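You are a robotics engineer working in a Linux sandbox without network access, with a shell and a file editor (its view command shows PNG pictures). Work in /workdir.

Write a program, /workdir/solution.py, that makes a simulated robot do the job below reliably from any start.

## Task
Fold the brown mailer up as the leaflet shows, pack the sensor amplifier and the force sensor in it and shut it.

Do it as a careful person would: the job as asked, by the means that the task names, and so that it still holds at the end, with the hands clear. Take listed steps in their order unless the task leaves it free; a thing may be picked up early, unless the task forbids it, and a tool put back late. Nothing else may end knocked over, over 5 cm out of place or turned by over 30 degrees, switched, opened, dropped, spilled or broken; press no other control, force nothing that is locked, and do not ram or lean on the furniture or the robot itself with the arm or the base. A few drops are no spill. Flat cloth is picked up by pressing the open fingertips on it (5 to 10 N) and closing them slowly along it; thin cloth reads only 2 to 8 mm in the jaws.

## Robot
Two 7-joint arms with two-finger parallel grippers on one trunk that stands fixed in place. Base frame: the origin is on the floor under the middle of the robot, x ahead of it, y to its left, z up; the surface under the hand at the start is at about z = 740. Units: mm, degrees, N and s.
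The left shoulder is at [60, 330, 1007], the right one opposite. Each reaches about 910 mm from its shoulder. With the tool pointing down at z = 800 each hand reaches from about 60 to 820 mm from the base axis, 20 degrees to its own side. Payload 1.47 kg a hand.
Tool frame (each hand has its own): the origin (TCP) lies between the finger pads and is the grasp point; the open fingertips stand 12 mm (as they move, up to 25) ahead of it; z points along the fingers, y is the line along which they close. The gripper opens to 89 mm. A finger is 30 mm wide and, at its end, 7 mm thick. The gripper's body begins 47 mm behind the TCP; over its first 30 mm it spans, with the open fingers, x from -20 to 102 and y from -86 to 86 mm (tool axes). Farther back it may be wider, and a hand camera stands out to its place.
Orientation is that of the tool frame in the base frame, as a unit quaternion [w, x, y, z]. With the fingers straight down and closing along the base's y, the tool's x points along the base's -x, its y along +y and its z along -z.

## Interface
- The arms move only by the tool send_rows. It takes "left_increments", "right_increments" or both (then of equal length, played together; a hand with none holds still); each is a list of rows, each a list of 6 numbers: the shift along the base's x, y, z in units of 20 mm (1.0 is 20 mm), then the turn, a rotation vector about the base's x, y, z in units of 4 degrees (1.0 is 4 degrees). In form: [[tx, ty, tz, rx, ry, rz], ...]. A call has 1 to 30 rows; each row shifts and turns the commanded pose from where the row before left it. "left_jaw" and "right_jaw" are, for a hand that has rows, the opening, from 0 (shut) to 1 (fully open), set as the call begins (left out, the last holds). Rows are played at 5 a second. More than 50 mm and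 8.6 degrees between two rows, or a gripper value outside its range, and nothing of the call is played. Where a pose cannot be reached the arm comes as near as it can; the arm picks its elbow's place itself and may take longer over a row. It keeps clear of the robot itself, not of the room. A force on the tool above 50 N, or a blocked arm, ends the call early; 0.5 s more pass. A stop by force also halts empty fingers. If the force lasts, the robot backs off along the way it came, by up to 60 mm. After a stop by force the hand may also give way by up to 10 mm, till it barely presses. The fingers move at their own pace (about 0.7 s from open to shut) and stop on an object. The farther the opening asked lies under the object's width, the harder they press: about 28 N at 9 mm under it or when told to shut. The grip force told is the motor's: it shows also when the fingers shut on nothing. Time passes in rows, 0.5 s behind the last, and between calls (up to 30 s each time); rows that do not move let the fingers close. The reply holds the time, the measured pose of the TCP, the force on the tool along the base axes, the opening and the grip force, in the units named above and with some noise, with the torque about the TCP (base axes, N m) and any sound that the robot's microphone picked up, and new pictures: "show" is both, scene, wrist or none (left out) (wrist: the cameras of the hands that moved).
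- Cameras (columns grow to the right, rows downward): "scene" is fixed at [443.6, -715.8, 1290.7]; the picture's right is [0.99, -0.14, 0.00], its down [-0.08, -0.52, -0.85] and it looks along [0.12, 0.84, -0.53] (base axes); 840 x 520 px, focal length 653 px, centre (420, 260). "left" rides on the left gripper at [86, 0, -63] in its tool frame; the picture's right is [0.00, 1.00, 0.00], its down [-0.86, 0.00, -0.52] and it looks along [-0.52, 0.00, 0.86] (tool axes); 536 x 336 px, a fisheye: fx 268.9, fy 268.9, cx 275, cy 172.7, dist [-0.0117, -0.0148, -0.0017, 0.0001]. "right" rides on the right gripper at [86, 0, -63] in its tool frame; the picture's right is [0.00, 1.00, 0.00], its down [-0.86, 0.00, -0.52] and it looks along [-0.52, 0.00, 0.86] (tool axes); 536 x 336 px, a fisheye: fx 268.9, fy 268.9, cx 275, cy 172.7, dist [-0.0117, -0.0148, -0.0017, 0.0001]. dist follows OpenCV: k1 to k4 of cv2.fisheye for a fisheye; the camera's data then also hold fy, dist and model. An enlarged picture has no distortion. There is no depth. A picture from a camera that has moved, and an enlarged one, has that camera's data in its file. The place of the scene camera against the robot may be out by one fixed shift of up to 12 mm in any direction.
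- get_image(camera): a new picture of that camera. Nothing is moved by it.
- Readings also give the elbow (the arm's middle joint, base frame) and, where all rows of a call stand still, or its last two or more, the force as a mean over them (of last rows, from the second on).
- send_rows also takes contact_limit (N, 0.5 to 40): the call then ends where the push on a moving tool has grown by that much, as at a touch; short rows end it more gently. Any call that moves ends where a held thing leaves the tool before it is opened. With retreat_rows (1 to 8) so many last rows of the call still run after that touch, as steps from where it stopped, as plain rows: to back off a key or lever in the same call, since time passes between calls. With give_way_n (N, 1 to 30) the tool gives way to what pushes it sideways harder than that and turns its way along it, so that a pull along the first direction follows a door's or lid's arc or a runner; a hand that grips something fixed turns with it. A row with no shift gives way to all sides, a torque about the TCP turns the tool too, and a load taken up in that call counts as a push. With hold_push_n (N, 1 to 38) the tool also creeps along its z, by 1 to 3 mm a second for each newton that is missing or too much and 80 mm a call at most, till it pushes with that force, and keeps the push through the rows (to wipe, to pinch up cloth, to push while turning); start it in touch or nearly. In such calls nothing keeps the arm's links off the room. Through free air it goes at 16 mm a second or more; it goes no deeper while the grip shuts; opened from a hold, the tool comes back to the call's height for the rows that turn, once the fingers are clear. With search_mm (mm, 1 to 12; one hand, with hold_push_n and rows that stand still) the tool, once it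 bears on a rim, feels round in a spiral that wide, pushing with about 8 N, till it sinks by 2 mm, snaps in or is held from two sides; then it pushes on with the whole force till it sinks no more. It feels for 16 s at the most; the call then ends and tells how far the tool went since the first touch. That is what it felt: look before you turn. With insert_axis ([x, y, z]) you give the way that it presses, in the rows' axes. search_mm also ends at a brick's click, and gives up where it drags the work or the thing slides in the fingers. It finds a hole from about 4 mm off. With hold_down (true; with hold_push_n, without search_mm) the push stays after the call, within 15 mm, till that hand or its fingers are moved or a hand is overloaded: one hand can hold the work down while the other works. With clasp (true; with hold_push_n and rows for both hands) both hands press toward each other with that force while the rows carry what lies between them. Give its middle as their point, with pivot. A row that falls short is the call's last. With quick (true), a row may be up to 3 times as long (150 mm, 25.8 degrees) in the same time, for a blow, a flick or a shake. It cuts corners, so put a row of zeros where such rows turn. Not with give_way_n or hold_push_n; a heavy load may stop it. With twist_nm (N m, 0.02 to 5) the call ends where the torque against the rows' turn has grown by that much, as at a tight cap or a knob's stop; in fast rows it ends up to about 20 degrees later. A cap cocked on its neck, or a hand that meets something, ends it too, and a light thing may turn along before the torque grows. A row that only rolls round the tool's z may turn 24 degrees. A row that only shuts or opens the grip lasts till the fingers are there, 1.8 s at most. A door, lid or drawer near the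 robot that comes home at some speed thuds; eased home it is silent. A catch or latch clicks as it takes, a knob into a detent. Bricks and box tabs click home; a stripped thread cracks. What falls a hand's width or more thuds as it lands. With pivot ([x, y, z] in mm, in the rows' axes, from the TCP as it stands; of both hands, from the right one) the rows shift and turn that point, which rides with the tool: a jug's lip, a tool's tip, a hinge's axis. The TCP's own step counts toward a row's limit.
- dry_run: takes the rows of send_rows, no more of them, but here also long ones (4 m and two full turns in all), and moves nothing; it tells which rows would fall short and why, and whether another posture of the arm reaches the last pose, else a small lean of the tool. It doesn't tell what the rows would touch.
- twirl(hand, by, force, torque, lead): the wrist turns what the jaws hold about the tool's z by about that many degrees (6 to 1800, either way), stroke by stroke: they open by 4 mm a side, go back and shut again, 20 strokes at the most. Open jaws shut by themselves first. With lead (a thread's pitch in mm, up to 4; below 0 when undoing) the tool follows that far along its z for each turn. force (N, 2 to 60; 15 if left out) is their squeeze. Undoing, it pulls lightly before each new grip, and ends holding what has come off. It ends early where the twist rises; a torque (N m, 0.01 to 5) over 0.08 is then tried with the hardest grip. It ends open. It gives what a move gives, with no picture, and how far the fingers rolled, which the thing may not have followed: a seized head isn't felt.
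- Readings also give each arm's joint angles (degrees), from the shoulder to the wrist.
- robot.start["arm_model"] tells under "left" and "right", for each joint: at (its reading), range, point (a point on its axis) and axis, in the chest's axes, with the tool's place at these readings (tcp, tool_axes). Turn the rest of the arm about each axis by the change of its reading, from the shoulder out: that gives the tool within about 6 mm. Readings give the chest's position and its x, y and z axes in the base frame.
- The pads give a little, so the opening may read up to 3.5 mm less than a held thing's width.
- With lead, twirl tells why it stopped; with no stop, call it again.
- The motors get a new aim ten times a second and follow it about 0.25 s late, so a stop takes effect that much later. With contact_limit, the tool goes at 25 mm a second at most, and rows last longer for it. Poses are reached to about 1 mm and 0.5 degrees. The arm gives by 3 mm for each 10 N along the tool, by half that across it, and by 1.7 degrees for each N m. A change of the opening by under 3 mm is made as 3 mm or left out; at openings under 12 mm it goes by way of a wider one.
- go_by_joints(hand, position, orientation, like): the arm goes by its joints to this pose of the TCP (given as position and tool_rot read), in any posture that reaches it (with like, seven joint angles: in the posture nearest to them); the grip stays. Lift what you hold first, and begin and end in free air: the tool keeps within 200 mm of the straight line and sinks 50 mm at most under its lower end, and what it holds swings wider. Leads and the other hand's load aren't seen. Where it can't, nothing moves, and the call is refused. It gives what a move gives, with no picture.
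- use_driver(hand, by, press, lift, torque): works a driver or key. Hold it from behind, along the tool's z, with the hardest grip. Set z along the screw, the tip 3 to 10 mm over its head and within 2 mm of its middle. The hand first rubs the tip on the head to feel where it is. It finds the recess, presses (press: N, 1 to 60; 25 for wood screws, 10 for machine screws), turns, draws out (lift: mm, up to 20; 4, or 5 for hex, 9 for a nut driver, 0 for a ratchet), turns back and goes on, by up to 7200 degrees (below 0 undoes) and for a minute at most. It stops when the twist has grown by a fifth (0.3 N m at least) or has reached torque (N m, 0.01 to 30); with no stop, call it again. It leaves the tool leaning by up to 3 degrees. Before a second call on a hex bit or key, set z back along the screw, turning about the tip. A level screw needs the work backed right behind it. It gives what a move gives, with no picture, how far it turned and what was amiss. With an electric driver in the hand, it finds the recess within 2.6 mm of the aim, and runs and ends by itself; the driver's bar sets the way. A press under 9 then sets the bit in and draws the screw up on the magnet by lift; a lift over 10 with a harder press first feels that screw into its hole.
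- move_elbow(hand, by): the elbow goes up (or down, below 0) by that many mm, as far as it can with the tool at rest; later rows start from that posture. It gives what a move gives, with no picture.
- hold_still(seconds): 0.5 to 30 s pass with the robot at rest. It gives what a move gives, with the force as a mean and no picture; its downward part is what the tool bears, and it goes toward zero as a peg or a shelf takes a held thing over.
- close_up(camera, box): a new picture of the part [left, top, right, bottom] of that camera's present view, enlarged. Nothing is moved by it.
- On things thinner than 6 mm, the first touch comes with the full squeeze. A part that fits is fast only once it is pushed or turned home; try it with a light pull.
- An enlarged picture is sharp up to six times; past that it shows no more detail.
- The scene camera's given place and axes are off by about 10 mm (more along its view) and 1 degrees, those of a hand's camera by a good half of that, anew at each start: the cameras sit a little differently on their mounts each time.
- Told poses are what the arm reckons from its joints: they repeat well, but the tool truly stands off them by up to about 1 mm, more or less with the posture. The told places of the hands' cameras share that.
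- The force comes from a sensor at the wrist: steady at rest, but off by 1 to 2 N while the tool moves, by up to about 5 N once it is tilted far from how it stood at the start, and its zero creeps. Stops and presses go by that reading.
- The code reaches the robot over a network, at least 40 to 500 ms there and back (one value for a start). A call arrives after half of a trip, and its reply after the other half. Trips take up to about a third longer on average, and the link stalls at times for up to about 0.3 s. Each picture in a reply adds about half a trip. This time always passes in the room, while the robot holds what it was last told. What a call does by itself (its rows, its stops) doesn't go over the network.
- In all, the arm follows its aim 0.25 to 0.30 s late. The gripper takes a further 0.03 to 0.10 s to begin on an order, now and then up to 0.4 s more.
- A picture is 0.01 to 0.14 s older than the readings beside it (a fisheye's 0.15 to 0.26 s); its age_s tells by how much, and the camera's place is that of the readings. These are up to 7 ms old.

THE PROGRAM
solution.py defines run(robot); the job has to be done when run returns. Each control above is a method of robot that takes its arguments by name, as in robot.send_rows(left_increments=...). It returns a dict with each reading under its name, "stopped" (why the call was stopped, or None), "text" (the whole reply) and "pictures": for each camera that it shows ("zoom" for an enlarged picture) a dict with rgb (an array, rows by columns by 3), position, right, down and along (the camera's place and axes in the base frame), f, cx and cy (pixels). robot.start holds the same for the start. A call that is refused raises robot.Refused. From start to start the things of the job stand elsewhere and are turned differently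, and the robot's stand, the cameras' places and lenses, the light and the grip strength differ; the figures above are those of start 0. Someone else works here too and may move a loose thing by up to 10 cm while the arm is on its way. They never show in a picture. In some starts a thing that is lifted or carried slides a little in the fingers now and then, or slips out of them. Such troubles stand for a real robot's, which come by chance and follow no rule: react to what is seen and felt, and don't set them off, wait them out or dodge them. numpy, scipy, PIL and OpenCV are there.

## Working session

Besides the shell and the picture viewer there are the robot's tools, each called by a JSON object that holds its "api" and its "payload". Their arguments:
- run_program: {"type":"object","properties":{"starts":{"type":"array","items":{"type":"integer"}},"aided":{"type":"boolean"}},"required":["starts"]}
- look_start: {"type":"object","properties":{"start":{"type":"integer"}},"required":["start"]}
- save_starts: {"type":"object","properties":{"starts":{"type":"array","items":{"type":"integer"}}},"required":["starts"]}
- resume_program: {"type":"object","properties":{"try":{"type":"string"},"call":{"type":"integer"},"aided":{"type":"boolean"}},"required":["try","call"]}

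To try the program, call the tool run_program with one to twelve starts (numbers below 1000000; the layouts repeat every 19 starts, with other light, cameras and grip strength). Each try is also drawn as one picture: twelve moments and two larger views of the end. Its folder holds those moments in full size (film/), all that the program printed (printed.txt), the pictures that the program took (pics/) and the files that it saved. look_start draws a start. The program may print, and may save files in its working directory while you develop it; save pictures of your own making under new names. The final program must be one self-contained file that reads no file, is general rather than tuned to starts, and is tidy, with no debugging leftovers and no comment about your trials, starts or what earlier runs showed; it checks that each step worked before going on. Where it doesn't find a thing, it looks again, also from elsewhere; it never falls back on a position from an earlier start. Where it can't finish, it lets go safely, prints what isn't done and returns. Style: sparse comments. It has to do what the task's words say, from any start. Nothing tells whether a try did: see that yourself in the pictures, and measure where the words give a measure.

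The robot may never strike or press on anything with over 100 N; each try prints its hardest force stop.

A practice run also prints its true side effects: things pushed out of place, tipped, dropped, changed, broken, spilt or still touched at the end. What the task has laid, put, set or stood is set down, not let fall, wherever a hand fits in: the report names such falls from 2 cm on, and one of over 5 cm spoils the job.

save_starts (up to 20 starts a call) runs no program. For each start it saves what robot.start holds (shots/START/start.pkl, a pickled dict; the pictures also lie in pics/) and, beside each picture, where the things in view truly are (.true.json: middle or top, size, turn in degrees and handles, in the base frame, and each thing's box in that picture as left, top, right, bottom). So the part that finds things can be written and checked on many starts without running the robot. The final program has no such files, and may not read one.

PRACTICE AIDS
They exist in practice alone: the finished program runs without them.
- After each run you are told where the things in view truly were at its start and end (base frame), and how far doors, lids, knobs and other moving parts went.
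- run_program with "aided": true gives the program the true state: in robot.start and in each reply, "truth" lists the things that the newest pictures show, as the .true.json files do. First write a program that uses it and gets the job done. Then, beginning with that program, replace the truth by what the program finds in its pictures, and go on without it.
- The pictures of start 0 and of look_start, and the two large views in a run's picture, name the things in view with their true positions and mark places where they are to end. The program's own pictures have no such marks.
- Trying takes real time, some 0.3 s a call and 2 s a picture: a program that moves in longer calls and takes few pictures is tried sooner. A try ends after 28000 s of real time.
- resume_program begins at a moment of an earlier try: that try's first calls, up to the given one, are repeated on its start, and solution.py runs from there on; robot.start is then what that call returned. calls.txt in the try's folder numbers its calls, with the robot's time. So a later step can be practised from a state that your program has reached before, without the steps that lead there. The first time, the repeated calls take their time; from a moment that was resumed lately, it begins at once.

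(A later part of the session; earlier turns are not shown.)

{"api": "run_program", "payload": {"starts": [114,107,36,122,123,124], "aided": true}}

```text
start 114: the program ran to its end; ended at 553 s after 303 calls; force stops 0; side effects: none; picture: runs/078_start114/film.png
truly, at the start (base frame, mm): brown mailer middle [522.0, -78.0, 741.0], turned -71.0 degrees; sensor amplifier middle [643.0, 229.0, 748.0], turned -108.0 degrees; brown mailer inside top [526.0, -76.0, 742.0], turned -71.0 degrees; force sensor middle [613.0, -271.0, 750.0], turned 84.0 degrees; brown mailer right front ear middle [486.0, -194.0, 741.0], turned to -0.0 degrees (shut 90.0, open 0.0); brown mailer front wall middle [452.0, -102.0, 741.0], turned to -0.0 degrees (shut 90.0, open 0.0); brown mailer right outer wall middle [559.0, -181.0, 741.0], turned to -0.0 degrees (shut 90.0, open 0.0); brown mailer right wall top middle [569.0, -211.0, 741.0], turned to -0.0 degrees (shut 90.0, open 0.0); brown mailer right inner wall middle [579.0, -240.0, 741.0], turned to -0.0 degrees (shut 90.0, open 0.0); brown mailer left inner wall middle [465.0, 85.0, 741.0], turned to -0.0 degrees (shut 90.0, open 0.0); brown mailer left front ear middle [421.0, -9.0, 741.0], turned to -0.0 degrees (shut 90.0, open 0.0); brown mailer left wall top middle [476.0, 56.0, 741.0], turned to -0.0 degrees (shut 90.0, open 0.0); brown mailer right back ear middle [624.0, -146.0, 741.0], turned to 0.0 degrees (shut 90.0, open 0.0); brown mailer left outer wall middle [486.0, 26.0, 741.0], turned to -0.0 degrees (shut 90.0, open 0.0); brown mailer back wall middle [593.0, -53.0, 741.0], turned to 0.0 degrees (shut 90.0, open 0.0); brown mailer left back ear middle [559.0, 39.0, 741.0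], turned to 0.0 degrees (shut 90.0, open 0.0)
truly, at the end (base frame, mm): brown mailer middle [468.0, -80.0, 741.0], turned -90.0 degrees; sensor amplifier middle [437.0, 335.0, 748.0], turned 180.0 degrees; brown mailer inside top [472.0, -80.0, 742.0], turned -90.0 degrees; force sensor middle [637.0, -290.0, 749.0], turned 78.0 degrees; brown mailer left lid wing middle [516.0, 13.0, 844.0], turned to -0.2 degrees (shut 90.0, open 0.0); brown mailer right lid wing middle [515.0, -175.0, 844.0], turned to 1.3 degrees (shut 90.0, open 0.0); brown mailer right wall top middle [468.0, -159.0, 799.0], turned to 87.4 degrees (shut 90.0, open 0.0); brown mailer left wall top middle [469.0, -2.0, 799.0], turned to 94.3 degrees (shut 90.0, open 0.0); brown mailer right outer wall middle [468.0, -161.0, 770.0], turned to 89.5 degrees (shut 90.0, open 0.0); brown mailer right inner wall middle [468.0, -156.0, 771.0], turned to 91.8 degrees (shut 90.0, open 0.0); brown mailer left outer wall middle [469.0, 1.0, 770.0], turned to 89.5 degrees (shut 90.0, open 0.0); brown mailer right back ear middle [494.0, -159.0, 768.0], turned to 89.4 degrees (shut 90.0, open 0.0); brown mailer left inner wall middle [469.0, -5.0, 770.0], turned to 85.0 degrees (shut 90.0, open 0.0); brown mailer left front ear middle [442.0, -2.0, 769.0], turned to 89.4 degrees (shut 90.0, open 0.0); brown mailer left back ear middle [495.0, -2.0, 768.0], turned to 89.4 degrees (shut 90.0, open 0.0); brown mailer tuck flap middle [517.0, -81.0, 915.0], turned to 0.8 degrees (shut 90.0, open 0.0)
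truly, parts that move: brown mailer right front ear turns from 90 (shut) to 0 (open) degrees: -0 at the start, -3.7 to 143.9 on the way, 89.4 at the end; brown mailer front wall turns from 90 (shut) to 0 (open) degrees: -0 at the start, -32.8 to 140.9 on the way, 89 at the end; brown mailer right outer wall turns from 90 (shut) to 0 (open) degrees: -0 at the start, -3.1 to 90.5 on the way, 89.5 at the end; brown mailer right wall top turns from 90 (shut) to 0 (open) degrees: -0 at the start, -0 to 88.2 on the way, 87.4 at the end; brown mailer right inner wall turns from 90 (shut) to 0 (open) degrees: -0 at the start, -0 to 106.3 on the way, 91.8 at the end; brown mailer left inner wall turns from 90 (shut) to 0 (open) degrees: -0 at the start, -0 to 108 on the way, 85 at the end; brown mailer left front ear turns from 90 (shut) to 0 (open) degrees: -0 at the start, -3.9 to 145.1 on the way, 89.4 at the end; brown mailer left wall top turns from 90 (shut) to 0 (open) degrees: -0 at the start, -0 to 103.6 on the way, 94.3 at the end
The mailer is folded, packed and shut.

start 107: the program ran to its end; ended at 570 s after 326 calls; force stops 0; side effects: none; picture: runs/078_start107/film.png
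truly, at the start (base frame, mm): brown mailer middle [432.0, -19.0, 741.0], turned -77.0 degrees; sensor amplifier middle [646.0, 254.0, 748.0], turned 34.0 degrees; brown mailer inside top [436.0, -18.0, 742.0], turned -77.0 degrees; force sensor middle [668.0, -140.0, 749.0], turned -80.0 degrees; brown mailer right inner wall middle [471.0, -186.0, 741.0], turned to -0.0 degrees (shut 90.0, open 0.0); brown mailer right wall top middle [464.0, -156.0, 741.0], turned to -0.0 degrees (shut 90.0, open 0.0); brown mailer right front ear middle [383.0, -131.0, 741.0], turned to -0.0 degrees (shut 90.0, open 0.0); brown mailer right outer wall middle [457.0, -126.0, 741.0], turned to -0.0 degrees (shut 90.0, open 0.0); brown mailer left inner wall middle [392.0, 149.0, 741.0], turned to -0.0 degrees (shut 90.0, open 0.0); brown mailer right back ear middle [525.0, -98.0, 741.0], turned to 0.0 degrees (shut 90.0, open 0.0); brown mailer left wall top middle [399.0, 119.0, 741.0], turned to -0.0 degrees (shut 90.0, open 0.0); brown mailer left back ear middle [481.0, 94.0, 741.0], turned to 0.0 degrees (shut 90.0, open 0.0); brown mailer left lid wing middle [556.0, 107.0, 741.0], turned to 0.0 degrees (shut 90.0, open 0.0); brown mailer front wall middle [359.0, -36.0, 741.0], turned to 0.0 degrees (shut 90.0, open 0.0); brown mailer left outer wall middle [407.0, 88.0, 741.0], turned to -0.0 degrees (shut 90.0, open 0.0); end cap middle [573.0, 450.0, 747.0], turned -90.0 degrees
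truly, at the end (base frame, mm): brown mailer middle [467.0, -56.0, 741.0], turned -90.0 degrees; sensor amplifier middle [445.0, 326.0, 748.0], turned 0.0 degrees; brown mailer inside top [471.0, -56.0, 742.0], turned -90.0 degrees; force sensor middle [704.0, -165.0, 749.0], turned -113.0 degrees; brown mailer left lid wing middle [516.0, 38.0, 844.0], turned to -0.0 degrees (shut 90.0, open 0.0); brown mailer right lid wing middle [514.0, -150.0, 844.0], turned to 1.3 degrees (shut 90.0, open 0.0); brown mailer right wall top middle [467.0, -134.0, 799.0], turned to 87.7 degrees (shut 90.0, open 0.0); brown mailer left wall top middle [468.0, 23.0, 799.0], turned to 94.6 degrees (shut 90.0, open 0.0); brown mailer right outer wall middle [467.0, -137.0, 770.0], turned to 89.5 degrees (shut 90.0, open 0.0); brown mailer right inner wall middle [467.0, -132.0, 771.0], turned to 91.6 degrees (shut 90.0, open 0.0); brown mailer left outer wall middle [468.0, 25.0, 770.0], turned to 89.5 degrees (shut 90.0, open 0.0); brown mailer right back ear middle [493.0, -134.0, 768.0], turned to 89.4 degrees (shut 90.0, open 0.0); brown mailer left inner wall middle [468.0, 20.0, 770.0], turned to 84.7 degrees (shut 90.0, open 0.0); brown mailer left back ear middle [495.0, 23.0, 768.0], turned to 89.4 degrees (shut 90.0, open 0.0); brown mailer left front ear middle [441.0, 23.0, 769.0], turned to 89.4 degrees (shut 90.0, open 0.0); brown mailer tuck flap middle [516.0, -56.0, 915.0], turned to 0.6 degrees (shut 90.0, open 0.0)
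truly, parts that move: brown mailer right inner wall turns from 90 (shut) to 0 (open) degrees: -0 at the start, -0 to 105.9 on the way, 91.6 at the end; brown mailer right wall top turns from 90 (shut) to 0 (open) degrees: -0 at the start, -0 to 88.5 on the way, 87.7 at the end; brown mailer right front ear turns from 90 (shut) to 0 (open) degrees: -0 at the start, -3.9 to 142.9 on the way, 89.4 at the end; brown mailer right outer wall turns from 90 (shut) to 0 (open) degrees: -0 at the start, -3.2 to 90.5 on the way, 89.5 at the end; brown mailer left inner wall turns from 90 (shut) to 0 (open) degrees: -0 at the start, -0 to 108.4 on the way, 84.7 at the end; brown mailer right back ear turns from 90 (shut) to 0 (open) degrees: 0 at the start, 0 to 144.8 on the way, 89.4 at the end; brown mailer left wall top turns from 90 (shut) to 0 (open) degrees: -0 at the start, -0 to 103.7 on the way, 94.6 at the end; brown mailer left back ear turns from 90 (shut) to 0 (open) degrees: 0 at the start, -0.3 to 145.5 on the way, 89.4 at the end
The mailer is folded, packed and shut.

start 36: the program ran to its end; ended at 591 s after 336 calls; force stops 0; side effects: none; picture: runs/078_start36/film.png
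truly, at the start (base frame, mm): brown mailer middle [517.0, 63.0, 741.0], turned -96.0 degrees; sensor amplifier middle [739.0, 337.0, 748.0], turned -39.0 degrees; brown mailer inside top [521.0, 63.0, 742.0], turned -96.0 degrees; force sensor middle [666.0, -116.0, 749.0], turned 62.0 degrees; brown mailer right inner wall middle [500.0, -108.0, 741.0], turned to -0.0 degrees (shut 90.0, open 0.0); brown mailer right wall top middle [503.0, -78.0, 741.0], turned to -0.0 degrees (shut 90.0, open 0.0); brown mailer right front ear middle [435.0, -28.0, 741.0], turned to -0.0 degrees (shut 90.0, open 0.0); brown mailer right outer wall middle [506.0, -46.0, 741.0], turned to -0.0 degrees (shut 90.0, open 0.0); brown mailer right back ear middle [580.0, -42.0, 741.0], turned to 0.0 degrees (shut 90.0, open 0.0); brown mailer front wall middle [443.0, 70.0, 741.0], turned to 0.0 degrees (shut 90.0, open 0.0); brown mailer right lid wing middle [657.0, -45.0, 741.0], turned to 0.0 degrees (shut 90.0, open 0.0); brown mailer back wall middle [592.0, 56.0, 741.0], turned to -0.0 degrees (shut 90.0, open 0.0); brown mailer lid middle [665.0, 48.0, 741.0], turned to -0.0 degrees (shut 90.0, open 0.0); brown mailer left front ear middle [454.0, 168.0, 741.0], turned to -0.0 degrees (shut 90.0, open 0.0)
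truly, at the end (base frame, mm): brown mailer middle [468.0, -54.0, 741.0], turned -90.0 degrees; sensor amplifier middle [474.0, 335.0, 748.0], turned -180.0 degrees; brown mailer inside top [472.0, -54.0, 742.0], turned -90.0 degrees; force sensor middle [687.0, -165.0, 749.0], turned 43.0 degrees; brown mailer left lid wing middle [516.0, 40.0, 844.0], turned to -0.0 degrees (shut 90.0, open 0.0); brown mailer right lid wing middle [514.0, -148.0, 844.0], turned to 1.3 degrees (shut 90.0, open 0.0); brown mailer right wall top middle [467.0, -133.0, 799.0], turned to 88.5 degrees (shut 90.0, open 0.0); brown mailer left wall top middle [468.0, 25.0, 799.0], turned to 95.2 degrees (shut 90.0, open 0.0); brown mailer right outer wall middle [467.0, -135.0, 770.0], turned to 89.5 degrees (shut 90.0, open 0.0); brown mailer right inner wall middle [467.0, -130.0, 771.0], turned to 90.7 degrees (shut 90.0, open 0.0); brown mailer left outer wall middle [468.0, 27.0, 770.0], turned to 89.5 degrees (shut 90.0, open 0.0); brown mailer left inner wall middle [468.0, 22.0, 770.0], turned to 84.1 degrees (shut 90.0, open 0.0); brown mailer right back ear middle [494.0, -133.0, 768.0], turned to 89.4 degrees (shut 90.0, open 0.0); brown mailer left back ear middle [495.0, 25.0, 768.0], turned to 89.4 degrees (shut 90.0, open 0.0); brown mailer left front ear middle [442.0, 25.0, 769.0], turned to 89.4 degrees (shut 90.0, open 0.0); brown mailer tuck flap middle [516.0, -54.0, 915.0], turned to 0.7 degrees (shut 90.0, open 0.0)
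truly, parts that move: brown mailer right inner wall turns from 90 (shut) to 0 (open) degrees: -0 at the start, -0 to 106.8 on the way, 90.7 at the end; brown mailer right wall top turns from 90 (shut) to 0 (open) degrees: -0 at the start, -0 to 88.9 on the way, 88.5 at the end; brown mailer right front ear turns from 90 (shut) to 0 (open) degrees: -0 at the start, -5.3 to 143.2 on the way, 89.4 at the end; brown mailer right outer wall turns from 90 (shut) to 0 (open) degrees: -0 at the start, -3.2 to 90.5 on the way, 89.5 at the end; brown mailer right back ear turns from 90 (shut) to 0 (open) degrees: 0 at the start, 0 to 143.4 on the way, 89.4 at the end; brown mailer front wall turns from 90 (shut) to 0 (open) degrees: 0 at the start, -32.6 to 142.5 on the way, 89 at the end; brown mailer right lid wing turns from 90 (shut) to 0 (open) degrees: 0 at the start, 0 to 1.5 on the way, 1.3 at the end; brown mailer back wall turns from 90 (shut) to 0 (open) degrees: -0 at the start, -0 to 89.3 on the way, 89.3 at the end
The mailer is folded, packed and shut.

start 122: the program ran to its end; ended at 535 s after 302 calls; force stops 0; side effects: none; picture: runs/078_start122/film.png
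truly, at the start (base frame, mm): brown mailer middle [438.0, -110.0, 741.0], turned -69.0 degrees; sensor amplifier middle [503.0, 167.0, 748.0], turned -162.0 degrees; brown mailer inside top [441.0, -108.0, 742.0], turned -69.0 degrees; force sensor middle [617.0, -254.0, 749.0], turned -75.0 degrees; brown mailer left back ear middle [471.0, 8.0, 741.0], turned to 0.0 degrees (shut 90.0, open 0.0); brown mailer left inner wall middle [376.0, 51.0, 741.0], turned to -0.0 degrees (shut 90.0, open 0.0); brown mailer left wall top middle [387.0, 22.0, 741.0], turned to -0.0 degrees (shut 90.0, open 0.0); brown mailer left lid wing middle [544.0, 31.0, 741.0], turned to 0.0 degrees (shut 90.0, open 0.0); brown mailer left outer wall middle [398.0, -7.0, 741.0], turned to -0.0 degrees (shut 90.0, open 0.0); brown mailer back wall middle [508.0, -83.0, 741.0], turned to -0.0 degrees (shut 90.0, open 0.0); brown mailer left front ear middle [334.0, -44.0, 741.0], turned to -0.0 degrees (shut 90.0, open 0.0); brown mailer lid middle [577.0, -57.0, 741.0], turned to -0.0 degrees (shut 90.0, open 0.0); brown mailer right front ear middle [404.0, -228.0, 741.0], turned to -0.0 degrees (shut 90.0, open 0.0); brown mailer tuck flap middle [643.0, -32.0, 741.0], turned to -0.0 degrees (shut 90.0, open 0.0); brown mailer right outer wall middle [477.0, -213.0, 741.0], turned to -0.0 degrees (shut 90.0, open 0.0); brown mailer right wall top middle [488.0, -242.0, 741.0], turned to -0.0 degrees (shut 90.0, open 0.0)
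truly, at the end (base frame, mm): brown mailer middle [469.0, -80.0, 741.0], turned -91.0 degrees; brown mailer inside top [473.0, -80.0, 742.0], turned -91.0 degrees; force sensor middle [645.0, -255.0, 749.0], turned -82.0 degrees; brown mailer left lid wing middle [517.0, 13.0, 844.0], turned to 0.0 degrees (shut 90.0, open 0.0); brown mailer right lid wing middle [515.0, -174.0, 844.0], turned to 1.3 degrees (shut 90.0, open 0.0); brown mailer right wall top middle [468.0, -159.0, 799.0], turned to 87.0 degrees (shut 90.0, open 0.0); brown mailer left wall top middle [470.0, -1.0, 799.0], turned to 95.1 degrees (shut 90.0, open 0.0); brown mailer right outer wall middle [468.0, -161.0, 770.0], turned to 89.5 degrees (shut 90.0, open 0.0); brown mailer right inner wall middle [468.0, -156.0, 771.0], turned to 92.3 degrees (shut 90.0, open 0.0); brown mailer left outer wall middle [470.0, 1.0, 770.0], turned to 89.5 degrees (shut 90.0, open 0.0); brown mailer right back ear middle [495.0, -159.0, 768.0], turned to 89.4 degrees (shut 90.0, open 0.0); brown mailer left inner wall middle [470.0, -4.0, 770.0], turned to 84.2 degrees (shut 90.0, open 0.0); brown mailer left back ear middle [496.0, -2.0, 768.0], turned to 89.4 degrees (shut 90.0, open 0.0); brown mailer left front ear middle [443.0, -1.0, 769.0], turned to 89.4 degrees (shut 90.0, open 0.0); brown mailer tuck flap middle [517.0, -80.0, 914.0], turned to 0.5 degrees (shut 90.0, open 0.0); brown mailer lid middle [516.0, -80.0, 844.0], turned to -0.3 degrees (shut 90.0, open 0.0)
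truly, parts that move: brown mailer left back ear turns from 90 (shut) to 0 (open) degrees: 0 at the start, -1.1 to 143.4 on the way, 89.4 at the end; brown mailer left inner wall turns from 90 (shut) to 0 (open) degrees: -0 at the start, -0 to 106 on the way, 84.2 at the end; brown mailer left wall top turns from 90 (shut) to 0 (open) degrees: -0 at the start, -0 to 103.7 on the way, 95.1 at the end; brown mailer left lid wing turns from 90 (shut) to 0 (open) degrees: 0 at the start, -0.2 to 0.2 on the way, 0 at the end; brown mailer left outer wall turns from 90 (shut) to 0 (open) degrees: -0 at the start, -2.7 to 90.5 on the way, 89.5 at the end; brown mailer back wall turns from 90 (shut) to 0 (open) degrees: -0 at the start, -0 to 89.6 on the way, 89.3 at the end; brown mailer left front ear turns from 90 (shut) to 0 (open) degrees: -0 at the start, -4.8 to 141.5 on the way, 89.4 at the end; brown mailer lid turns from 90 (shut) to 0 (open) degrees: -0 at the start, -0.7 to 1.7 on the way, -0.3 at the end
The mailer is folded, packed and shut.

start 123: the program ran to its end; ended at 705 s after 331 calls; force stops 0; side effects: none; picture: runs/078_start123/film.png
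truly, at the start (base frame, mm): brown mailer middle [535.0, -211.0, 741.0], turned -105.0 degrees; sensor amplifier middle [718.0, 46.0, 748.0], turned 23.0 degrees; brown mailer inside top [539.0, -213.0, 742.0], turned -105.0 degrees; force sensor middle [734.0, -313.0, 751.0], turned -38.0 degrees; brown mailer right inner wall middle [490.0, -377.0, 741.0], turned to -0.0 degrees (shut 90.0, open 0.0); brown mailer right wall top middle [498.0, -348.0, 741.0], turned to -0.0 degrees (shut 90.0, open 0.0); brown mailer right outer wall middle [506.0, -318.0, 741.0], turned to 0.0 degrees (shut 90.0, open 0.0); brown mailer right front ear middle [439.0, -287.0, 741.0], turned to 0.0 degrees (shut 90.0, open 0.0); brown mailer right back ear middle [580.0, -326.0, 741.0], turned to 0.0 degrees (shut 90.0, open 0.0); brown mailer front wall middle [463.0, -192.0, 741.0], turned to 0.0 degrees (shut 90.0, open 0.0); brown mailer back wall middle [608.0, -231.0, 741.0], turned to 0.0 degrees (shut 90.0, open 0.0); brown mailer right lid wing middle [654.0, -342.0, 741.0], turned to 0.0 degrees (shut 90.0, open 0.0); brown mailer lid middle [679.0, -251.0, 741.0], turned to -0.0 degrees (shut 90.0, open 0.0); brown mailer left front ear middle [491.0, -97.0, 741.0], turned to -0.0 degrees (shut 90.0, open 0.0); holder base middle [578.0, 450.0, 806.0], turned -90.0 degrees; brown mailer left outer wall middle [564.0, -105.0, 741.0], turned to -0.0 degrees (shut 90.0, open 0.0)
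truly, at the end (base frame, mm): brown mailer middle [469.0, -115.0, 741.0], turned -90.0 degrees; sensor amplifier middle [702.0, 90.0, 748.0], turned 0.0 degrees; brown mailer inside top [473.0, -115.0, 742.0], turned -90.0 degrees; force sensor middle [683.0, -225.0, 749.0], turned -51.0 degrees; brown mailer left lid wing middle [516.0, -21.0, 844.0], turned to -0.0 degrees (shut 90.0, open 0.0); brown mailer right lid wing middle [517.0, -209.0, 844.0], turned to 1.3 degrees (shut 90.0, open 0.0); brown mailer right wall top middle [470.0, -194.0, 799.0], turned to 89.5 degrees (shut 90.0, open 0.0); brown mailer left wall top middle [469.0, -36.0, 799.0], turned to 95.1 degrees (shut 90.0, open 0.0); brown mailer right outer wall middle [470.0, -196.0, 770.0], turned to 89.5 degrees (shut 90.0, open 0.0); brown mailer right inner wall middle [470.0, -191.0, 771.0], turned to 89.8 degrees (shut 90.0, open 0.0); brown mailer left outer wall middle [469.0, -34.0, 770.0], turned to 89.5 degrees (shut 90.0, open 0.0); brown mailer right back ear middle [496.0, -194.0, 768.0], turned to 89.4 degrees (shut 90.0, open 0.0); brown mailer left inner wall middle [469.0, -39.0, 770.0], turned to 84.2 degrees (shut 90.0, open 0.0); brown mailer left back ear middle [496.0, -36.0, 768.0], turned to 89.4 degrees (shut 90.0, open 0.0); brown mailer left front ear middle [442.0, -37.0, 769.0], turned to 89.4 degrees (shut 90.0, open 0.0); brown mailer tuck flap middle [518.0, -115.0, 915.0], turned to 0.9 degrees (shut 90.0, open 0.0)
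truly, parts that move: brown mailer right inner wall turns from 90 (shut) to 0 (open) degrees: -0 at the start, -0 to 106.4 on the way, 89.8 at the end; brown mailer right wall top turns from 90 (shut) to 0 (open) degrees: -0 at the start, -0 to 89.6 on the way, 89.5 at the end; brown mailer right outer wall turns from 90 (shut) to 0 (open) degrees: 0 at the start, -3 to 90.6 on the way, 89.5 at the end; brown mailer right front ear turns from 90 (shut) to 0 (open) degrees: 0 at the start, -4.4 to 144.8 on the way, 89.4 at the end; brown mailer right back ear turns from 90 (shut) to 0 (open) degrees: 0 at the start, 0 to 143.6 on the way, 89.4 at the end; brown mailer front wall turns from 90 (shut) to 0 (open) degrees: 0 at the start, -32.1 to 141.7 on the way, 89 at the end; brown mailer back wall turns from 90 (shut) to 0 (open) degrees: 0 at the start, 0 to 89.3 on the way, 89.3 at the end; brown mailer right lid wing turns from 90 (shut) to 0 (open) degrees: 0 at the start, 0 to 1.5 on the way, 1.3 at the end
The mailer is folded, packed and shut.

start 124: the program ran to its end; ended at 560 s after 320 calls; force stops 0; side effects: none; picture: runs/078_start124/film.png
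truly, at the start (base frame, mm): brown mailer middle [543.0, -39.0, 741.0], turned -117.0 degrees; sensor amplifier middle [687.0, 157.0, 748.0], turned 40.0 degrees; brown mailer inside top [547.0, -40.0, 742.0], turned -117.0 degrees; force sensor middle [677.0, -195.0, 751.0], turned 101.0 degrees; brown mailer right lid wing middle [633.0, -190.0, 741.0], turned to 0.0 degrees (shut 90.0, open 0.0); brown mailer right back ear middle [563.0, -159.0, 741.0], turned to 0.0 degrees (shut 90.0, open 0.0); brown mailer right inner wall middle [464.0, -191.0, 741.0], turned to -0.0 degrees (shut 90.0, open 0.0); brown mailer right wall top middle [478.0, -164.0, 741.0], turned to -0.0 degrees (shut 90.0, open 0.0); brown mailer lid middle [675.0, -107.0, 741.0], turned to -0.0 degrees (shut 90.0, open 0.0); brown mailer right outer wall middle [493.0, -136.0, 741.0], turned to 0.0 degrees (shut 90.0, open 0.0); brown mailer tuck flap middle [738.0, -139.0, 741.0], turned to 0.0 degrees (shut 90.0, open 0.0); brown mailer back wall middle [610.0, -73.0, 741.0], turned to -0.0 degrees (shut 90.0, open 0.0); brown mailer left front ear middle [523.0, 82.0, 741.0], turned to -0.0 degrees (shut 90.0, open 0.0); brown mailer right front ear middle [433.0, -92.0, 741.0], turned to 0.0 degrees (shut 90.0, open 0.0); brown mailer front wall middle [477.0, -4.0, 741.0], turned to -0.0 degrees (shut 90.0, open 0.0); brown mailer left wall top middle [608.0, 87.0, 741.0], turned to 0.0 degrees (shut 90.0, open 0.0)
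truly, at the end (base frame, mm): brown mailer middle [469.0, -55.0, 741.0], turned -91.0 degrees; brown mailer inside top [473.0, -55.0, 742.0], turned -91.0 degrees; force sensor middle [677.0, -265.0, 749.0], turned 89.0 degrees; brown mailer left lid wing middle [518.0, 38.0, 844.0], turned to -0.0 degrees (shut 90.0, open 0.0); brown mailer right lid wing middle [514.0, -150.0, 844.0], turned to 1.3 degrees (shut 90.0, open 0.0); brown mailer right wall top middle [468.0, -134.0, 799.0], turned to 87.0 degrees (shut 90.0, open 0.0); brown mailer left wall top middle [471.0, 24.0, 799.0], turned to 95.3 degrees (shut 90.0, open 0.0); brown mailer right outer wall middle [468.0, -136.0, 770.0], turned to 89.5 degrees (shut 90.0, open 0.0); brown mailer right inner wall middle [468.0, -131.0, 771.0], turned to 92.3 degrees (shut 90.0, open 0.0); brown mailer left outer wall middle [471.0, 26.0, 770.0], turned to 89.5 degrees (shut 90.0, open 0.0); brown mailer right back ear middle [494.0, -134.0, 768.0], turned to 89.4 degrees (shut 90.0, open 0.0); brown mailer left inner wall middle [471.0, 21.0, 770.0], turned to 84.0 degrees (shut 90.0, open 0.0); brown mailer left back ear middle [497.0, 23.0, 768.0], turned to 89.4 degrees (shut 90.0, open 0.0); brown mailer left front ear middle [444.0, 24.0, 769.0], turned to 89.4 degrees (shut 90.0, open 0.0); brown mailer tuck flap middle [518.0, -56.0, 915.0], turned to 0.4 degrees (shut 90.0, open 0.0); brown mailer lid middle [517.0, -56.0, 844.0], turned to -0.2 degrees (shut 90.0, open 0.0)
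truly, parts that move: brown mailer right lid wing turns from 90 (shut) to 0 (open) degrees: 0 at the start, 0 to 1.5 on the way, 1.3 at the end; brown mailer right back ear turns from 90 (shut) to 0 (open) degrees: 0 at the start, 0 to 145.3 on the way, 89.4 at the end; brown mailer right inner wall turns from 90 (shut) to 0 (open) degrees: -0 at the start, -0 to 107.3 on the way, 92.3 at the end; brown mailer right wall top turns from 90 (shut) to 0 (open) degrees: -0 at the start, -0 to 89.8 on the way, 87 at the end; brown mailer lid turns from 90 (shut) to 0 (open) degrees: -0 at the start, -0.6 to 1.1 on the way, -0.2 at the end; brown mailer right outer wall turns from 90 (shut) to 0 (open) degrees: 0 at the start, -3 to 90.5 on the way, 89.5 at the end; brown mailer tuck flap turns from 90 (shut) to 0 (open) degrees: 0 at the start, 0 to 0.6 on the way, 0.4 at the end; brown mailer back wall turns from 90 (shut) to 0 (open) degrees: -0 at the start, -0 to 89.3 on the way, 89.3 at the end
The mailer is folded, packed and shut.
```

```bash
cd /workdir && for s in 114 107 36 122 123 124; do echo "--- $s"; sed -n '/^== 2/,$p' runs/078_start$s/dev.txt | grep -E "@|click|Stopp|ear [0-9]" | sed 's/\[[^]]*\] err \[[^]]*\]//' | cut -c1-130; done
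```

```text
--- 114
#196  q1.03 back 74/74 lid 0/0 left back ear 84/85
#203  q1.02 back 74/74 lid 0/0 left front ear 86/86
#218  q0.99 back 76/75 lid -0/0 right back ear 84/84
#225  q1.00 back 76/75 lid -0/0 right front ear 86/85
  #253 heard: click
  @254 slid [90.1, 87.6, 92.8, 81.4] [ 28.2 -78.1  15. ] F [-5.2 -7.7 24. ] w 6.7 g 7.7
  @256 slid [90.5, 87.3, 91.9, 81.7] [ 27.6 -76.8  13.6] F [-5.  -6.9 24.1] w 8.4 g 0.8
  @260 after [89.5, 87.5, 91.8, 87.8] [ -30.5 -130.5   98.8] F [-0.3 -0.3 -0.8] w 20.4 g 0.1
  #290 heard: click
  @292 slid [90.3, 95.2, 85.3, None] [28.1 77.5 15. ] F [-4.4  6.9 23.6] w 6.7 g 7.8
  @294 slid [90.4, 95.2, 84.9, None] [27.6 76.2 13.4] F [-3.4  6.1 22. ] w 8.9 g 0.6
  @298 after [89.5, 94.3, None, 89.2] [-30.2 130.9  98.6] F [ 0.  -0.5 -0.9] w 20.4 g 0.0
--- 107
#219  q1.05 back 75/75 lid -0/-0 left back ear 86/87
#226  q1.06 back 75/75 lid -0/-0 left front ear 84/85
#241  q1.03 back 76/76 lid -1/-0 right back ear 86/86
#248  q1.05 back 76/76 lid -1/-0 right front ear 84/85
  #276 heard: click
  @277 slid [90.1, 87.7, 92.7, 81.6] [ 27.5 -77.9  13.9] F [-4.2 -7.5 24.3] w 6.8 g 5.1
  @279 slid [90.5, 87.8, 91.5, 81.8] [ 27.4 -76.7  13.3] F [-2.7 -5.9 22.9] w 8.8 g 0.7
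  @283 after [89.5, 87.8, 91.5, 87.8] [ -30.1 -130.4   99.6] F [-0.8 -0.7 -0.5] w 19.6 g 0.1
  #313 heard: click
  @315 slid [90.4, 95.3, 85.2, None] [28.1 77.4 14.1] F [-3.   7.9 24.6] w 6.8 g 6.1
  @317 slid [90.4, 95.3, 85.0, 89.1] [27.5 76.2 13.1] F [-2.   6.5 23.1] w 8.8 g 1.3
  @321 after [89.5, 94.6, None, 89.2] [-30.6 130.7  99. ] F [ 0.  -0.3  0.1] w 19.6 g 0.0
--- 36
#230  q1.10 back 74/74 lid -0/-0 left back ear 84/85
#237  q1.08 back 74/74 lid -0/-0 left front ear 86/86
#252  q1.07 back 76/76 lid -1/-0 right back ear 84/85
#259  q1.06 back 76/76 lid -1/-0 right front ear 86/85
  #287 heard: click
  @288 slid [90.3, 87.8, 92.7, 81.9] [ 28.  -77.2  14.9] F [-4.2 -6.  22.9] w 6.8 g 7.2
  @290 slid [90.5, 88.5, 90.8, 82.1] [ 27.  -76.4  13.4] F [-3.2 -5.6 21.2] w 8.0 g 0.0
  @294 after [89.5, 88.6, 90.7, 87.7] [ -30.3 -129.9   99.7] F [-0.5 -0.1  0.5] w 20.1 g 0.0
  #323 heard: click
  @325 slid [90.4, 95.2, 85.2, None] [28.5 77.9 13.8] F [-4.2  8.  24.4] w 6.8 g 5.6
  @327 slid [90.4, 95.2, 84.5, 89.0] [28.  76.8 12.6] F [-3.   7.8 22.8] w 8.8 g 0.8
  @331 after [89.5, 95.2, 84.0, 89.2] [-30.3 130.5  98.3] F [-0.2  0.3 -0.9] w 20.4 g 0.2
--- 122
#196  q1.02 back 76/76 lid -0/-0 left back ear 86/85
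#203  q1.01 back 76/76 lid -1/-0 left front ear 84/84
#218  q1.04 back 76/75 lid -1/-0 right back ear 86/86
#225  q1.02 back 76/75 lid -1/-0 right front ear 86/85
  @254 slid [90.3, 86.6, 93.8, 81.2] [ 27.9 -78.2  14.7] F [-3.7 -8.5 24.6] w 6.4 g 7.3
  #255 heard: click
  @256 slid [90.5, 87.4, 91.9, 81.4] [ 27.3 -77.   13.1] F [-4.3 -8.8 24.2] w 8.3 g 0.8
  @260 after [89.5, 87.0, 92.2, 87.8] [ -30.6 -130.5   99.6] F [-0.4 -0.4  0.5] w 20.3 g 0.1
  #289 heard: click
  @291 slid [90.4, 95.0, 85.4, 89.0] [27.6 77.5 13.9] F [-4.5 10.  24.4] w 6.7 g 7.3
  @293 slid [90.5, 95.1, 84.2, 89.0] [27.1 76.  12.4] F [-3.5  8.8 22. ] w 8.8 g 1.0
  @297 after [89.5, 95.1, 84.2, 89.2] [-29.8 129.1  99.1] F [-0.5  0.3 -0.2] w 19.5 g 0.0
--- 123
#225  q1.03 back 75/74 lid -0/-0 left back ear 84/85
#232  q1.02 back 75/74 lid -0/-0 left front ear 84/85
#247  q1.03 back 74/74 lid -0/-0 right back ear 84/84
#254  q1.01 back 74/74 lid -0/-0 right front ear 84/85
  #282 heard: click
  @283 slid [90.1, 87.6, 92.9, 81.9] [ 28.3 -78.2  15.5] F [-3.5 -6.2 25. ] w 6.4 g 9.6
  @285 slid [90.6, 89.1, 90.2, 82.3] [ 27.2 -76.5  13.1] F [-2.5 -4.3 22.5] w 9.6 g 0.1
  @289 after [89.5, 89.5, 89.7, 87.9] [ -29.8 -129.5   99. ] F [ 0.5  0.3 -0.3] w 19.5 g 0.1
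  #319 heard: click
  @320 slid [90.4, 91.8, 88.7, 88.8] [29.  77.6 15.5] F [-5.5  9.4 23.8] w 6.7 g 9.6
  @322 slid [90.4, 95.6, 84.2, 88.9] [28.6 76.3 13.9] F [-2.8  6.5 21.5] w 8.3 g 1.4
  @326 after [89.5, 95.1, None, 89.2] [-30.1 130.6  99.6] F [ 0.1 -0.1  0.3] w 20.5 g 0.1
--- 124
#214  q1.05 back 75/75 lid -1/-0 left back ear 86/87
#221  q1.05 back 75/75 lid -1/-0 left front ear 84/85
#236  q1.02 back 75/75 lid -0/-0 right back ear 86/86
#243  q1.03 back 75/75 lid -1/-0 right front ear 84/85
  @272 slid [90.3, 87.1, 93.4, 81.3] [ 27.9 -77.6  15.4] F [-3.9 -6.5 22.7] w 6.6 g 9.3
  #273 heard: click
  @274 slid [90.5, 87.2, 92.1, 81.5] [ 27.  -76.7  13.6] F [-4.7 -5.9 24.4] w 8.4 g 1.9
  @278 after [89.5, 87.1, 92.2, 87.7] [ -30.5 -129.5   99.9] F [-0.4 -0.  -0.2] w 19.9 g 0.1
  #308 heard: click
  @309 slid [90.4, 94.2, 86.2, 88.9] [29.  78.  16.1] F [-4.9  8.2 24.7] w 6.6 g 8.3
  @311 slid [90.5, 95.3, 84.2, 88.9] [27.8 76.6 13.6] F [-4.1  8.  23.3] w 10.1 g 0.2
  @315 after [89.5, 95.3, None, 89.2] [-30.9 130.2  99. ] F [-0.6 -0.5 -0.2] w 19.9 g 0.0
```

```bash
cd /workdir && mkdir -p old/c11b && cp core.py see.py fold.py lid.py pack.py job.py old/c11b/ && cat see.py
```

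```text
def symmetric(half):
    return half + [(u, -v) for u, v in half[::-1]]


def strip(u0, u1, v0, v1):
    return [(u0, v0), (u1, v0), (u1, v1), (u0, v1)]


def blank_panels():
    """Each panel's parent, a point and the direction of its hinge, and its outline in the flat blank."""
    ear = [(48.2, 78.3), (48.2, 116), (52, 119.7), (86.2, 119.7), (100.7, 95), (101.8, 78.3)]
    wing = [(106, 72.4), (107, 81), (109.6, 87.5), (115.4, 97.3), (122.6, 105.7), (132.3, 114.2), (143, 122.3), (170.6, 122.3), (188.6, 72.4)]
    panels = {
        "base": (None, (0, 0), (0, 0), strip(-46, 46.2, -80.6, 80.6)),
        "front": ("base", (-46, 0), (0, 1), symmetric([(-92.7, 2.4), (-97, 8.8), (-103.3, 11), (-103.3, 78.3), (-46, 78.3)])),
        "back": ("base", (46.2, 0), (0, -1), strip(46.2, 104.2, -78.3, 78.3)),
        "lid": ("back", (104.2, 0), (0, -1), strip(104.2, 194, -72.4, 72.4)),
        "tuck": ("lid", (194, 0), (0, -1), symmetric([(194, 68.7), (220, 68.7), (231, 66.3), (239.5, 60.5), (244.2, 53), (245.8, 44)])),
    }
    for hand, side in SIDE.items():
        for name, parent, hinge, outline in (
            ("front ear", "front", 78.3, [(-u, v) for u, v in ear]),
            ("back ear", "back", 78.3, ear),
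            ("wing", "lid", 72.4, wing),
            ("outer", "base", 80.6, strip(-46.5, 46.5, 80.6, 138.8)),
            ("top", hand + " outer", 138.8, strip(-43.5, 43.5, 138.8, 143.6)),
            ("inner", hand + " top", 143.6, [(-43.3, 143.6), (43.3, 143.6), (40.3, 199.4), (-40.3, 199.4)]),
        ):
            panels[hand + " " + name] = parent, (0, side * hinge), (side, 0), [(u, side * v) for u, v in outline]
    return panels


def border(outline, spacing=4.0):
    """Points along a flat outline, with the outward direction at each."""
    corners = np.array([(u, v, 0.0) for u, v in outline])
    sense = np.sign(np.cross(corners, np.roll(corners, -1, 0))[:, 2].sum())
    points, outward = [], []
    for a, b in zip(corners, np.roll(corners, -1, 0)):
        length = np.linalg.norm(b - a)
        count = max(1, round(length / spacing))
        points += [a + (b - a) * (k + 0.5) / count for k in range(count)]
        outward += [sense * np.cross(b - a, UP) / length] * count
    return np.array(points), np.array(outward)


PANELS = blank_panels()
BORDERS = {name: border(panel[3]) for name, panel in PANELS.items()}
PANEL_ENDS = np.cumsum([len(points) for points, _ in BORDERS.values()])[:-1]
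MOUNT_SPREAD = [0.7, 0.7, 0.7, 5, 5, 8, 0.3]
POSE_SPREAD = [0.1, 0.1, 0.1, 0.6, 0.6, 0.6, 0.01]


def panel_frames(place, folds):
    """The rotation and shift that take each panel from the flat blank to where it is."""
    frames = {None: (about_z(place[2]), np.array([place[0], place[1], TABLE + CARD / 2]))}
    for name, (parent, point, axis, _) in PANELS.items():
        (rot, shift), point = frames[parent], np.array([*point, 0.0])
        own = rot @ turn(np.array([*axis, 0.0]) * folds[name]) if folds.get(name) else rot
        frames[name] = own, shift + rot @ point - own @ point
    return frames


def mailer_rim(place, folds):
    """Rows of (point, outward direction, offset to one face) along the edges of all panels."""
    frames, rows = panel_frames(place, folds), []
    for name, (points, outward) in BORDERS.items():
        rot, shift = frames[name]
        rows.append(np.stack([points @ rot.T + shift, outward @ rot.T, np.tile(rot[:, 2] * CARD / 2, (len(points), 1))], 1))
    return np.vstack(rows)


def brownness(rgb):
    return (rgb[..., 0] - rgb[..., 2]) / (rgb.sum(-1) + 0.1)


def is_card(rgb):
    return (brownness(rgb) > 0.09) & (rgb[..., 1] > 0.55 * rgb[..., 0]) & (rgb[..., 1] > rgb[..., 2]) & (rgb.sum(-1) > 0.4)


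def is_bare(rgb):
    return (np.abs(brownness(rgb)) < 0.07) & (rgb.min(-1) > 0.35)


def is_blue(rgb):
    return (brownness(rgb) < -0.11) & (rgb[..., 2] > 1.2 * rgb[..., 1])


def grid(low, high, cell, height=0.0):
    x, y = np.meshgrid(np.arange(low[0], high[0], cell), np.arange(low[1], high[1], cell), indexing="ij")
    return np.stack([x, y, np.full(x.shape, TABLE + height)], -1)


def fill(shape, polygons):
    mask = np.zeros(shape[:2], np.uint8)
    for polygon in polygons:
        cv2.fillPoly(mask, [np.round(np.asarray(polygon) * 8).astype(np.int32)], 1, shift=3)
    return mask


class View:
    """A hand camera's picture.

    Its told axes, place and focal length are corrected by the camera's mount and by this one pose's error.
    """

    def __init__(self, picture, mount):
        self.picture, self.mount, self.pose_error = picture, mount, np.zeros(7)
        self.axes = np.array([picture[key] for key in ("right", "down", "along")], float)
        rgb = picture["rgb"].astype(np.float32)
        dimmest = np.where(rgb.max(2) < 250, rgb.min(2), 0)
        self.rgb = rgb / np.median(rgb[dimmest >= np.percentile(dimmest, 90)], axis=0)
        card, grey = is_card(self.rgb).astype(np.uint8), np.log(self.rgb.mean(-1) + 0.05)
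        self.evidence = card * 1.0 - is_bare(self.rgb)
        detail = np.abs(cv2.GaussianBlur(grey, None, 0.6) - cv2.GaussianBlur(grey, None, 1.6))
        self.roughness = cv2.blur(detail * cv2.morphologyEx(card, cv2.MORPH_CLOSE, np.ones((5, 5))), (3, 3))

    def project(self, points, nudge=0):
        mount, picture = self.mount + self.pose_error + nudge, self.picture
        x, y, z = np.moveaxis(((points - picture["position"]) @ self.axes.T - mount[3:6]) @ turn(mount[:3]), -1, 0)
        off = np.hypot(x, y) + 1e-9
        angle = np.minimum(np.arctan2(off, z), 1.4)
        scale = angle * np.polyval([*picture["dist"][::-1], 1], angle ** 2) / off * (1 + mount[6] / 100)
        return np.stack([picture["cx"] + picture["f"] * scale * x, picture["cy"] + picture["fy"] * scale * y], -1)

    def colours(self, pixels):
        """White-balanced colours at a two-dimensional array of pixels; black outside the picture."""
        return cv2.remap(self.rgb, pixels.astype(np.float32), None, cv2.INTER_LINEAR)

    def overhead(self, points):
        return self.colours(self.project(points))

    def cover(self, points):
        return fill(self.rgb.shape, np.split(self.project(points), PANEL_ENDS))

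    def edges(self, rim, reach):
        """Finds the edges between card and table near the model's outline.

        Gives the rim's rows that matched, the face that shows at each, the edges' pixels and normals,
        and how many rows could have matched.
        """
        points, outward, thickness = rim.transpose(1, 0, 2)
        pixels = self.project(points)
        tangent = self.project(points + np.cross(outward, thickness)) - pixels
        normal = tangent[:, ::-1] * [1, -1] / (np.linalg.norm(tangent, axis=1, keepdims=True) + 1e-9)
        out, face = (((self.project(points + step) - pixels) * normal).sum(1, keepdims=True) for step in (outward, thickness))
        normal, face = normal * np.sign(out), np.sign(face * out)
        pixels = self.project(points + face * thickness)
        covered = self.cover(points + thickness) | self.cover(points - thickness)
        probes = pixels[:, None] + normal[:, None] * np.array([2.0, 3.5, 5.0])[:, None]
        exposed = cv2.remap(covered, probes.astype(np.float32), None, cv2.INTER_NEAREST, borderValue=1).max(1) == 0
        steps = np.arange(-reach - 3, reach + 3.1, 0.5)
        rgb = self.colours(pixels[:, None] + normal[:, None] * steps[:, None])
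        drop = -ndimage.gaussian_filter1d(rgb[..., 0] - rgb[..., 2], 2.0, axis=1, order=1)[:, 5:-5]
        drop *= is_card(rgb[:, :-10]) & is_bare(rgb[:, 10:])
        at, rows = drop[:, 1:-1].argmax(1) + 1, np.arange(len(rim))
        before, peak, after = (drop[rows, at + k] for k in (-1, 0, 1))
        found = exposed & (peak > 0.006) & (peak >= before) & (peak >= after)
        offset = steps[at + 5] + 0.25 * (after - before) / (2 * peak - before - after + 1e-9)
        unhidden = (is_card(rgb) | is_bare(rgb))[:, [0, -1]].all(1)
        return rows[found], face[found], (pixels + normal * offset[:, None])[found], normal[found], (exposed & unhidden).sum()


def search_blank(views, cell=4.0, half=68):
    """The place at which the flat blank covers the most brown and leaves the least around it."""
    points = grid((200, -550), (900, 450), cell, CARD)
    colours = [view.overhead(points) for view in views]
    evidence = np.mean([is_card(rgb) * 1.0 - is_bare(rgb) for rgb in colours], 0).astype(np.float32)
    found = []
    for angle in range(-180, 180, 4):
        shape = fill((2 * half + 1,) * 2, [(panel[3] @ about_z(angle)[:2, :2].T)[:, ::-1] / cell + half for panel in PANELS.values()])
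        template = (2.0 * shape - cv2.dilate(shape, np.ones((11, 11), np.uint8))).astype(np.float32)
        score = cv2.filter2D(evidence, -1, template, borderType=cv2.BORDER_CONSTANT) / np.abs(template).sum()
        found.append((score.max(), *points[np.unravel_index(score.argmax(), score.shape)][:2], angle))
    return np.array(max(found)[1:])


def coverage(views, points):
    return sum((view.cover(points) * view.evidence).sum() for view in views)


def search_place(views, place, folds):
    """The place near this one at which the model covers the most brown."""
    points = mailer_rim(np.zeros(3), folds)[:, 0]
    for step in (1, 0.3):
        places = place + step * np.mgrid[-4:5, -4:5, -3:4].reshape(3, -1).T * [25, 25, 10]
        place = max(places, key=lambda one: coverage(views, points @ about_z(one[2]).T + [*one[:2], 0]))
    return place


def search_folds(views, place, folds, free):
    for name in free:
        options = {change: {**folds, name: folds.get(name, 0) + change} for change in range(-90, 31, 5)}
        folds = options[max(options, key=lambda change: coverage(views, mailer_rim(place, options[change])[:, 0]) - 5 * abs(change))]
    return folds


def fold_by_cut_edge(views, place, folds, name):
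    """Against other card a flap shows only by the flutes in its cut edge."""
    _, hinge, axis, _ = PANELS[name]
    points = BORDERS[name][0]
    points = points[np.abs(np.cross(points - [*hinge, 0], [*axis, 0])[:, 2]) > 6]

    def score(angle):
        rot, shift = panel_frames(place, {**folds, name: angle})[name]
        edge = points @ rot.T + shift
        edge = edge[None, edge[:, 2] >= min(TABLE + 35, np.median(edge[:, 2]))]
        return sum(cv2.remap(view.roughness, view.project(edge).astype(np.float32), None, cv2.INTER_LINEAR).mean() for view in views)

    return max(range(0, 121, 2), key=score)


def fit_mailer(views, place, folds, free=(), mounts=(), reaches=(16, 8, 4, 3)):
    """Lays the model's outline on the pictures' edges by its place, the free folds and the given mounts.

    Gives the place, the folds and the share of the outline that fits in the worst picture.
    """
    model = np.r_[place, [folds.get(name, 0) for name in free]]
    corrections = [*mounts, *(view.pose_error for view in views)]
    for correction in corrections:
        correction[:] = 0
    expected = np.concatenate([model, *corrections])
    spread = np.r_[30, 30, 15, [8] * len(free), MOUNT_SPREAD * len(mounts), POSE_SPREAD * len(views)]

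    def unpack(values):
        return values[:3], {**folds, **dict(zip(free, values[3:]))}

    def misses(change=0, nudge=0):
        rim = mailer_rim(*unpack(model + change))
        return np.concatenate([((view.project(rim[rows, 0] + face * rim[rows, 2], nudge) - pixels) * normal).sum(1)
                               for view, (rows, face, pixels, normal, _) in zip(views, matches)])

    for reach in reaches:
        matches = [view.edges(mailer_rim(*unpack(model)), reach) for view in views]
        counts = [len(match[0]) for match in matches]
        for _ in range(4):
            miss = misses()
            by_model = np.transpose([misses(change=step) - miss for step in 0.1 * np.eye(len(model))]) / 0.1
            by_camera = np.transpose([misses(nudge=step) - miss for step in 0.1 * np.eye(7)]) / 0.1
            slopes = np.hstack([by_model] + [by_camera * np.repeat([one is view.mount or one is view.pose_error for view in views], counts)[:, None]
                                             for one in corrections])
            weighted = slopes.T / (max(1.0, reach / 3) ** 2 + miss ** 2)
            pull = weighted @ miss + (np.concatenate([model, *corrections]) - expected) / spread ** 2
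            steps = np.linalg.solve(weighted @ slopes + np.diag(spread ** -2.0), pull)
            model -= steps[:len(model)]
            for correction, step in zip(corrections, steps[len(model):].reshape(-1, 7)):
                correction -= step
    fitting = np.split(np.abs(misses()) < 2, np.cumsum(counts)[:-1])
    return (*unpack(model), min((fits.sum() / match[4] for fits, match in zip(fitting, matches) if match[4] >= 30), default=0))


def amplifiers(view, points, cell):
    """Blue blocks of the amplifier's size, as (score, x, y, direction of the long side)."""
    top, foot = view.overhead(points + 17 * UP), view.overhead(points)
    hulls = []
    for rgb in (top, foot):
        mask = cv2.morphologyEx(is_blue(cv2.blur(rgb, (2 * int(1 / cell) + 1,) * 2)).astype(np.uint8), cv2.MORPH_OPEN, np.ones((3, 3), np.uint8))
        mask = cv2.morphologyEx(mask, cv2.MORPH_CLOSE, np.ones((int(8 / cell) | 1,) * 2, np.uint8))
        hulls.append(fill(mask.shape, [cv2.convexHull(contour) for contour in cv2.findContours(mask, cv2.RETR_EXTERNAL, cv2.CHAIN_APPROX_SIMPLE)[0]]))
    found = []
    for contour in cv2.findContours(hulls[0] & hulls[1], cv2.RETR_EXTERNAL, cv2.CHAIN_APPROX_SIMPLE)[0]:
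        corners = cv2.boxPoints(cv2.minAreaRect(contour))[:, ::-1] * cell + points[0, 0, :2]
        short, long = sorted((corners[1] - corners[0], corners[2] - corners[1]), key=np.linalg.norm)
        error = np.hypot(np.linalg.norm(long) + cell - 70, np.linalg.norm(short) + cell - 42)
        if error < 20:
            around = foot[np.abs(np.linalg.norm(points[..., :2] - corners.mean(0), axis=2) - 55) < 6]
            if (is_bare(around) | is_card(around)).mean() > 0.3:
                found.append((1 - error / 30, *corners.mean(0), np.degrees(np.arctan2(long[1], long[0]))))
    return found


def force_sensors(view, points, cell):
    """Pale discs with a ring of six dark holes, as (score, x, y, 0)."""
    rgb = view.overhead(points + 18.5 * UP)
    grey = np.log(rgb.mean(-1) + 0.1)
    holes = cv2.GaussianBlur(grey, None, 4 / cell) - cv2.GaussianBlur(grey, None, 1.3 / cell)
    pale = cv2.blur(((np.abs(brownness(rgb)) < 0.08) & (rgb.min(-1) > 0.25)).astype(np.float32), (int(30 / cell) | 1,) * 2)
    shifts = [np.float32([[1, 0, 19 / cell * cos(angle)], [0, 1, 19 / cell * sin(angle)]]) for angle in range(0, 360, 6)]
    ring = [cv2.warpAffine(holes, shift, holes.shape[::-1]) for shift in shifts]
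    score = np.max([np.min(ring[k::10], 0) - np.max(ring[(k + 5) % 10::10], 0).clip(0) for k in range(10)], 0) * (pale > 0.7)
    peaks = (score == ndimage.maximum_filter(score, int(30 / cell))) & (score > 0.025)
    return [(min(1.0, 8 * score[i, j]), *points[i, j, :2], 0.0) for i, j in np.argwhere(peaks)]


class TableMap:
    """Where the table is bare, on a grid."""

    LOW, HIGH, CELL = (250, -520), (880, 480), 5.0

    def __init__(self, views):
        self.points = grid(self.LOW, self.HIGH, self.CELL)
        bare = seen = 0
        for view in views:
            pixels, ray = view.project(self.points), self.points - view.picture["position"]
            clear_of_fingers = (pixels[..., 1] > 2) & (pixels[..., 1] < 0.66 * len(view.rgb))
            steep = np.linalg.norm(ray[..., :2], axis=2) < -1.3 * ray[..., 2]
            usable = clear_of_fingers & steep & (np.abs(pixels[..., 0] - view.picture["cx"]) < 215)
            bare, seen = bare + (usable & is_bare(view.colours(pixels))), seen + usable
        self.bare = bare > 0.7 * seen
        wide = ndimage.binary_opening(self.bare, np.ones((5, 5)))
        self.front_edge = self.LOW[0] + self.CELL * np.percentile([*wide.argmax(0)[wide.any(0)], len(wide)], 20)
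        self.right_edge = self.LOW[1] + self.CELL * np.percentile([*wide.argmax(1)[wide.any(1)], 0], 35)

    def cell(self, spot):
        return tuple(np.clip(np.round((np.array(spot[:2]) - self.LOW) / self.CELL), 0, np.array(self.bare.shape) - 1).astype(int))

    def clearance(self, places, outlines):
        """The distance from these outlines at all of these places; below zero inside them."""
        polygons = [((outline @ about_z(place[2])[:2, :2].T + place[:2] - self.LOW) / self.CELL)[:, ::-1] for place in places for outline in outlines]
        inside = fill(self.bare.shape, polygons) > 0
        return self.CELL * (ndimage.distance_transform_edt(~inside) - ndimage.distance_transform_edt(inside))


def view_pose(target, rot, distance):
    """The hand's pose from which its camera sees the target, clear of the fingers."""
    return np.array(target, float) - rot @ (LENS + distance * SIGHT), rot


class Eyes:
    def __init__(self, arms):
        self.arms = arms
        self.mounts = {hand: np.zeros(7) for hand in SIDE}

    def look(self, hands):
        self.arms.wait(0.6)
        return [View(self.arms.robot.get_image(camera=hand)["pictures"][hand], self.mounts[hand]) for hand in hands]

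    def look_at_table(self, x, y, spread, yaw, lean, toward, distance):
        """Both hands look at once, to the left and to the right of a place."""
        poses = {hand: view_pose((x, y + side * spread, TABLE), attitude(side * yaw, lean, side * toward), distance) for hand, side in SIDE.items()}
        self.arms.move(poses, {LEFT: FULL, RIGHT: FULL})
        return self.look(SIDE)
```

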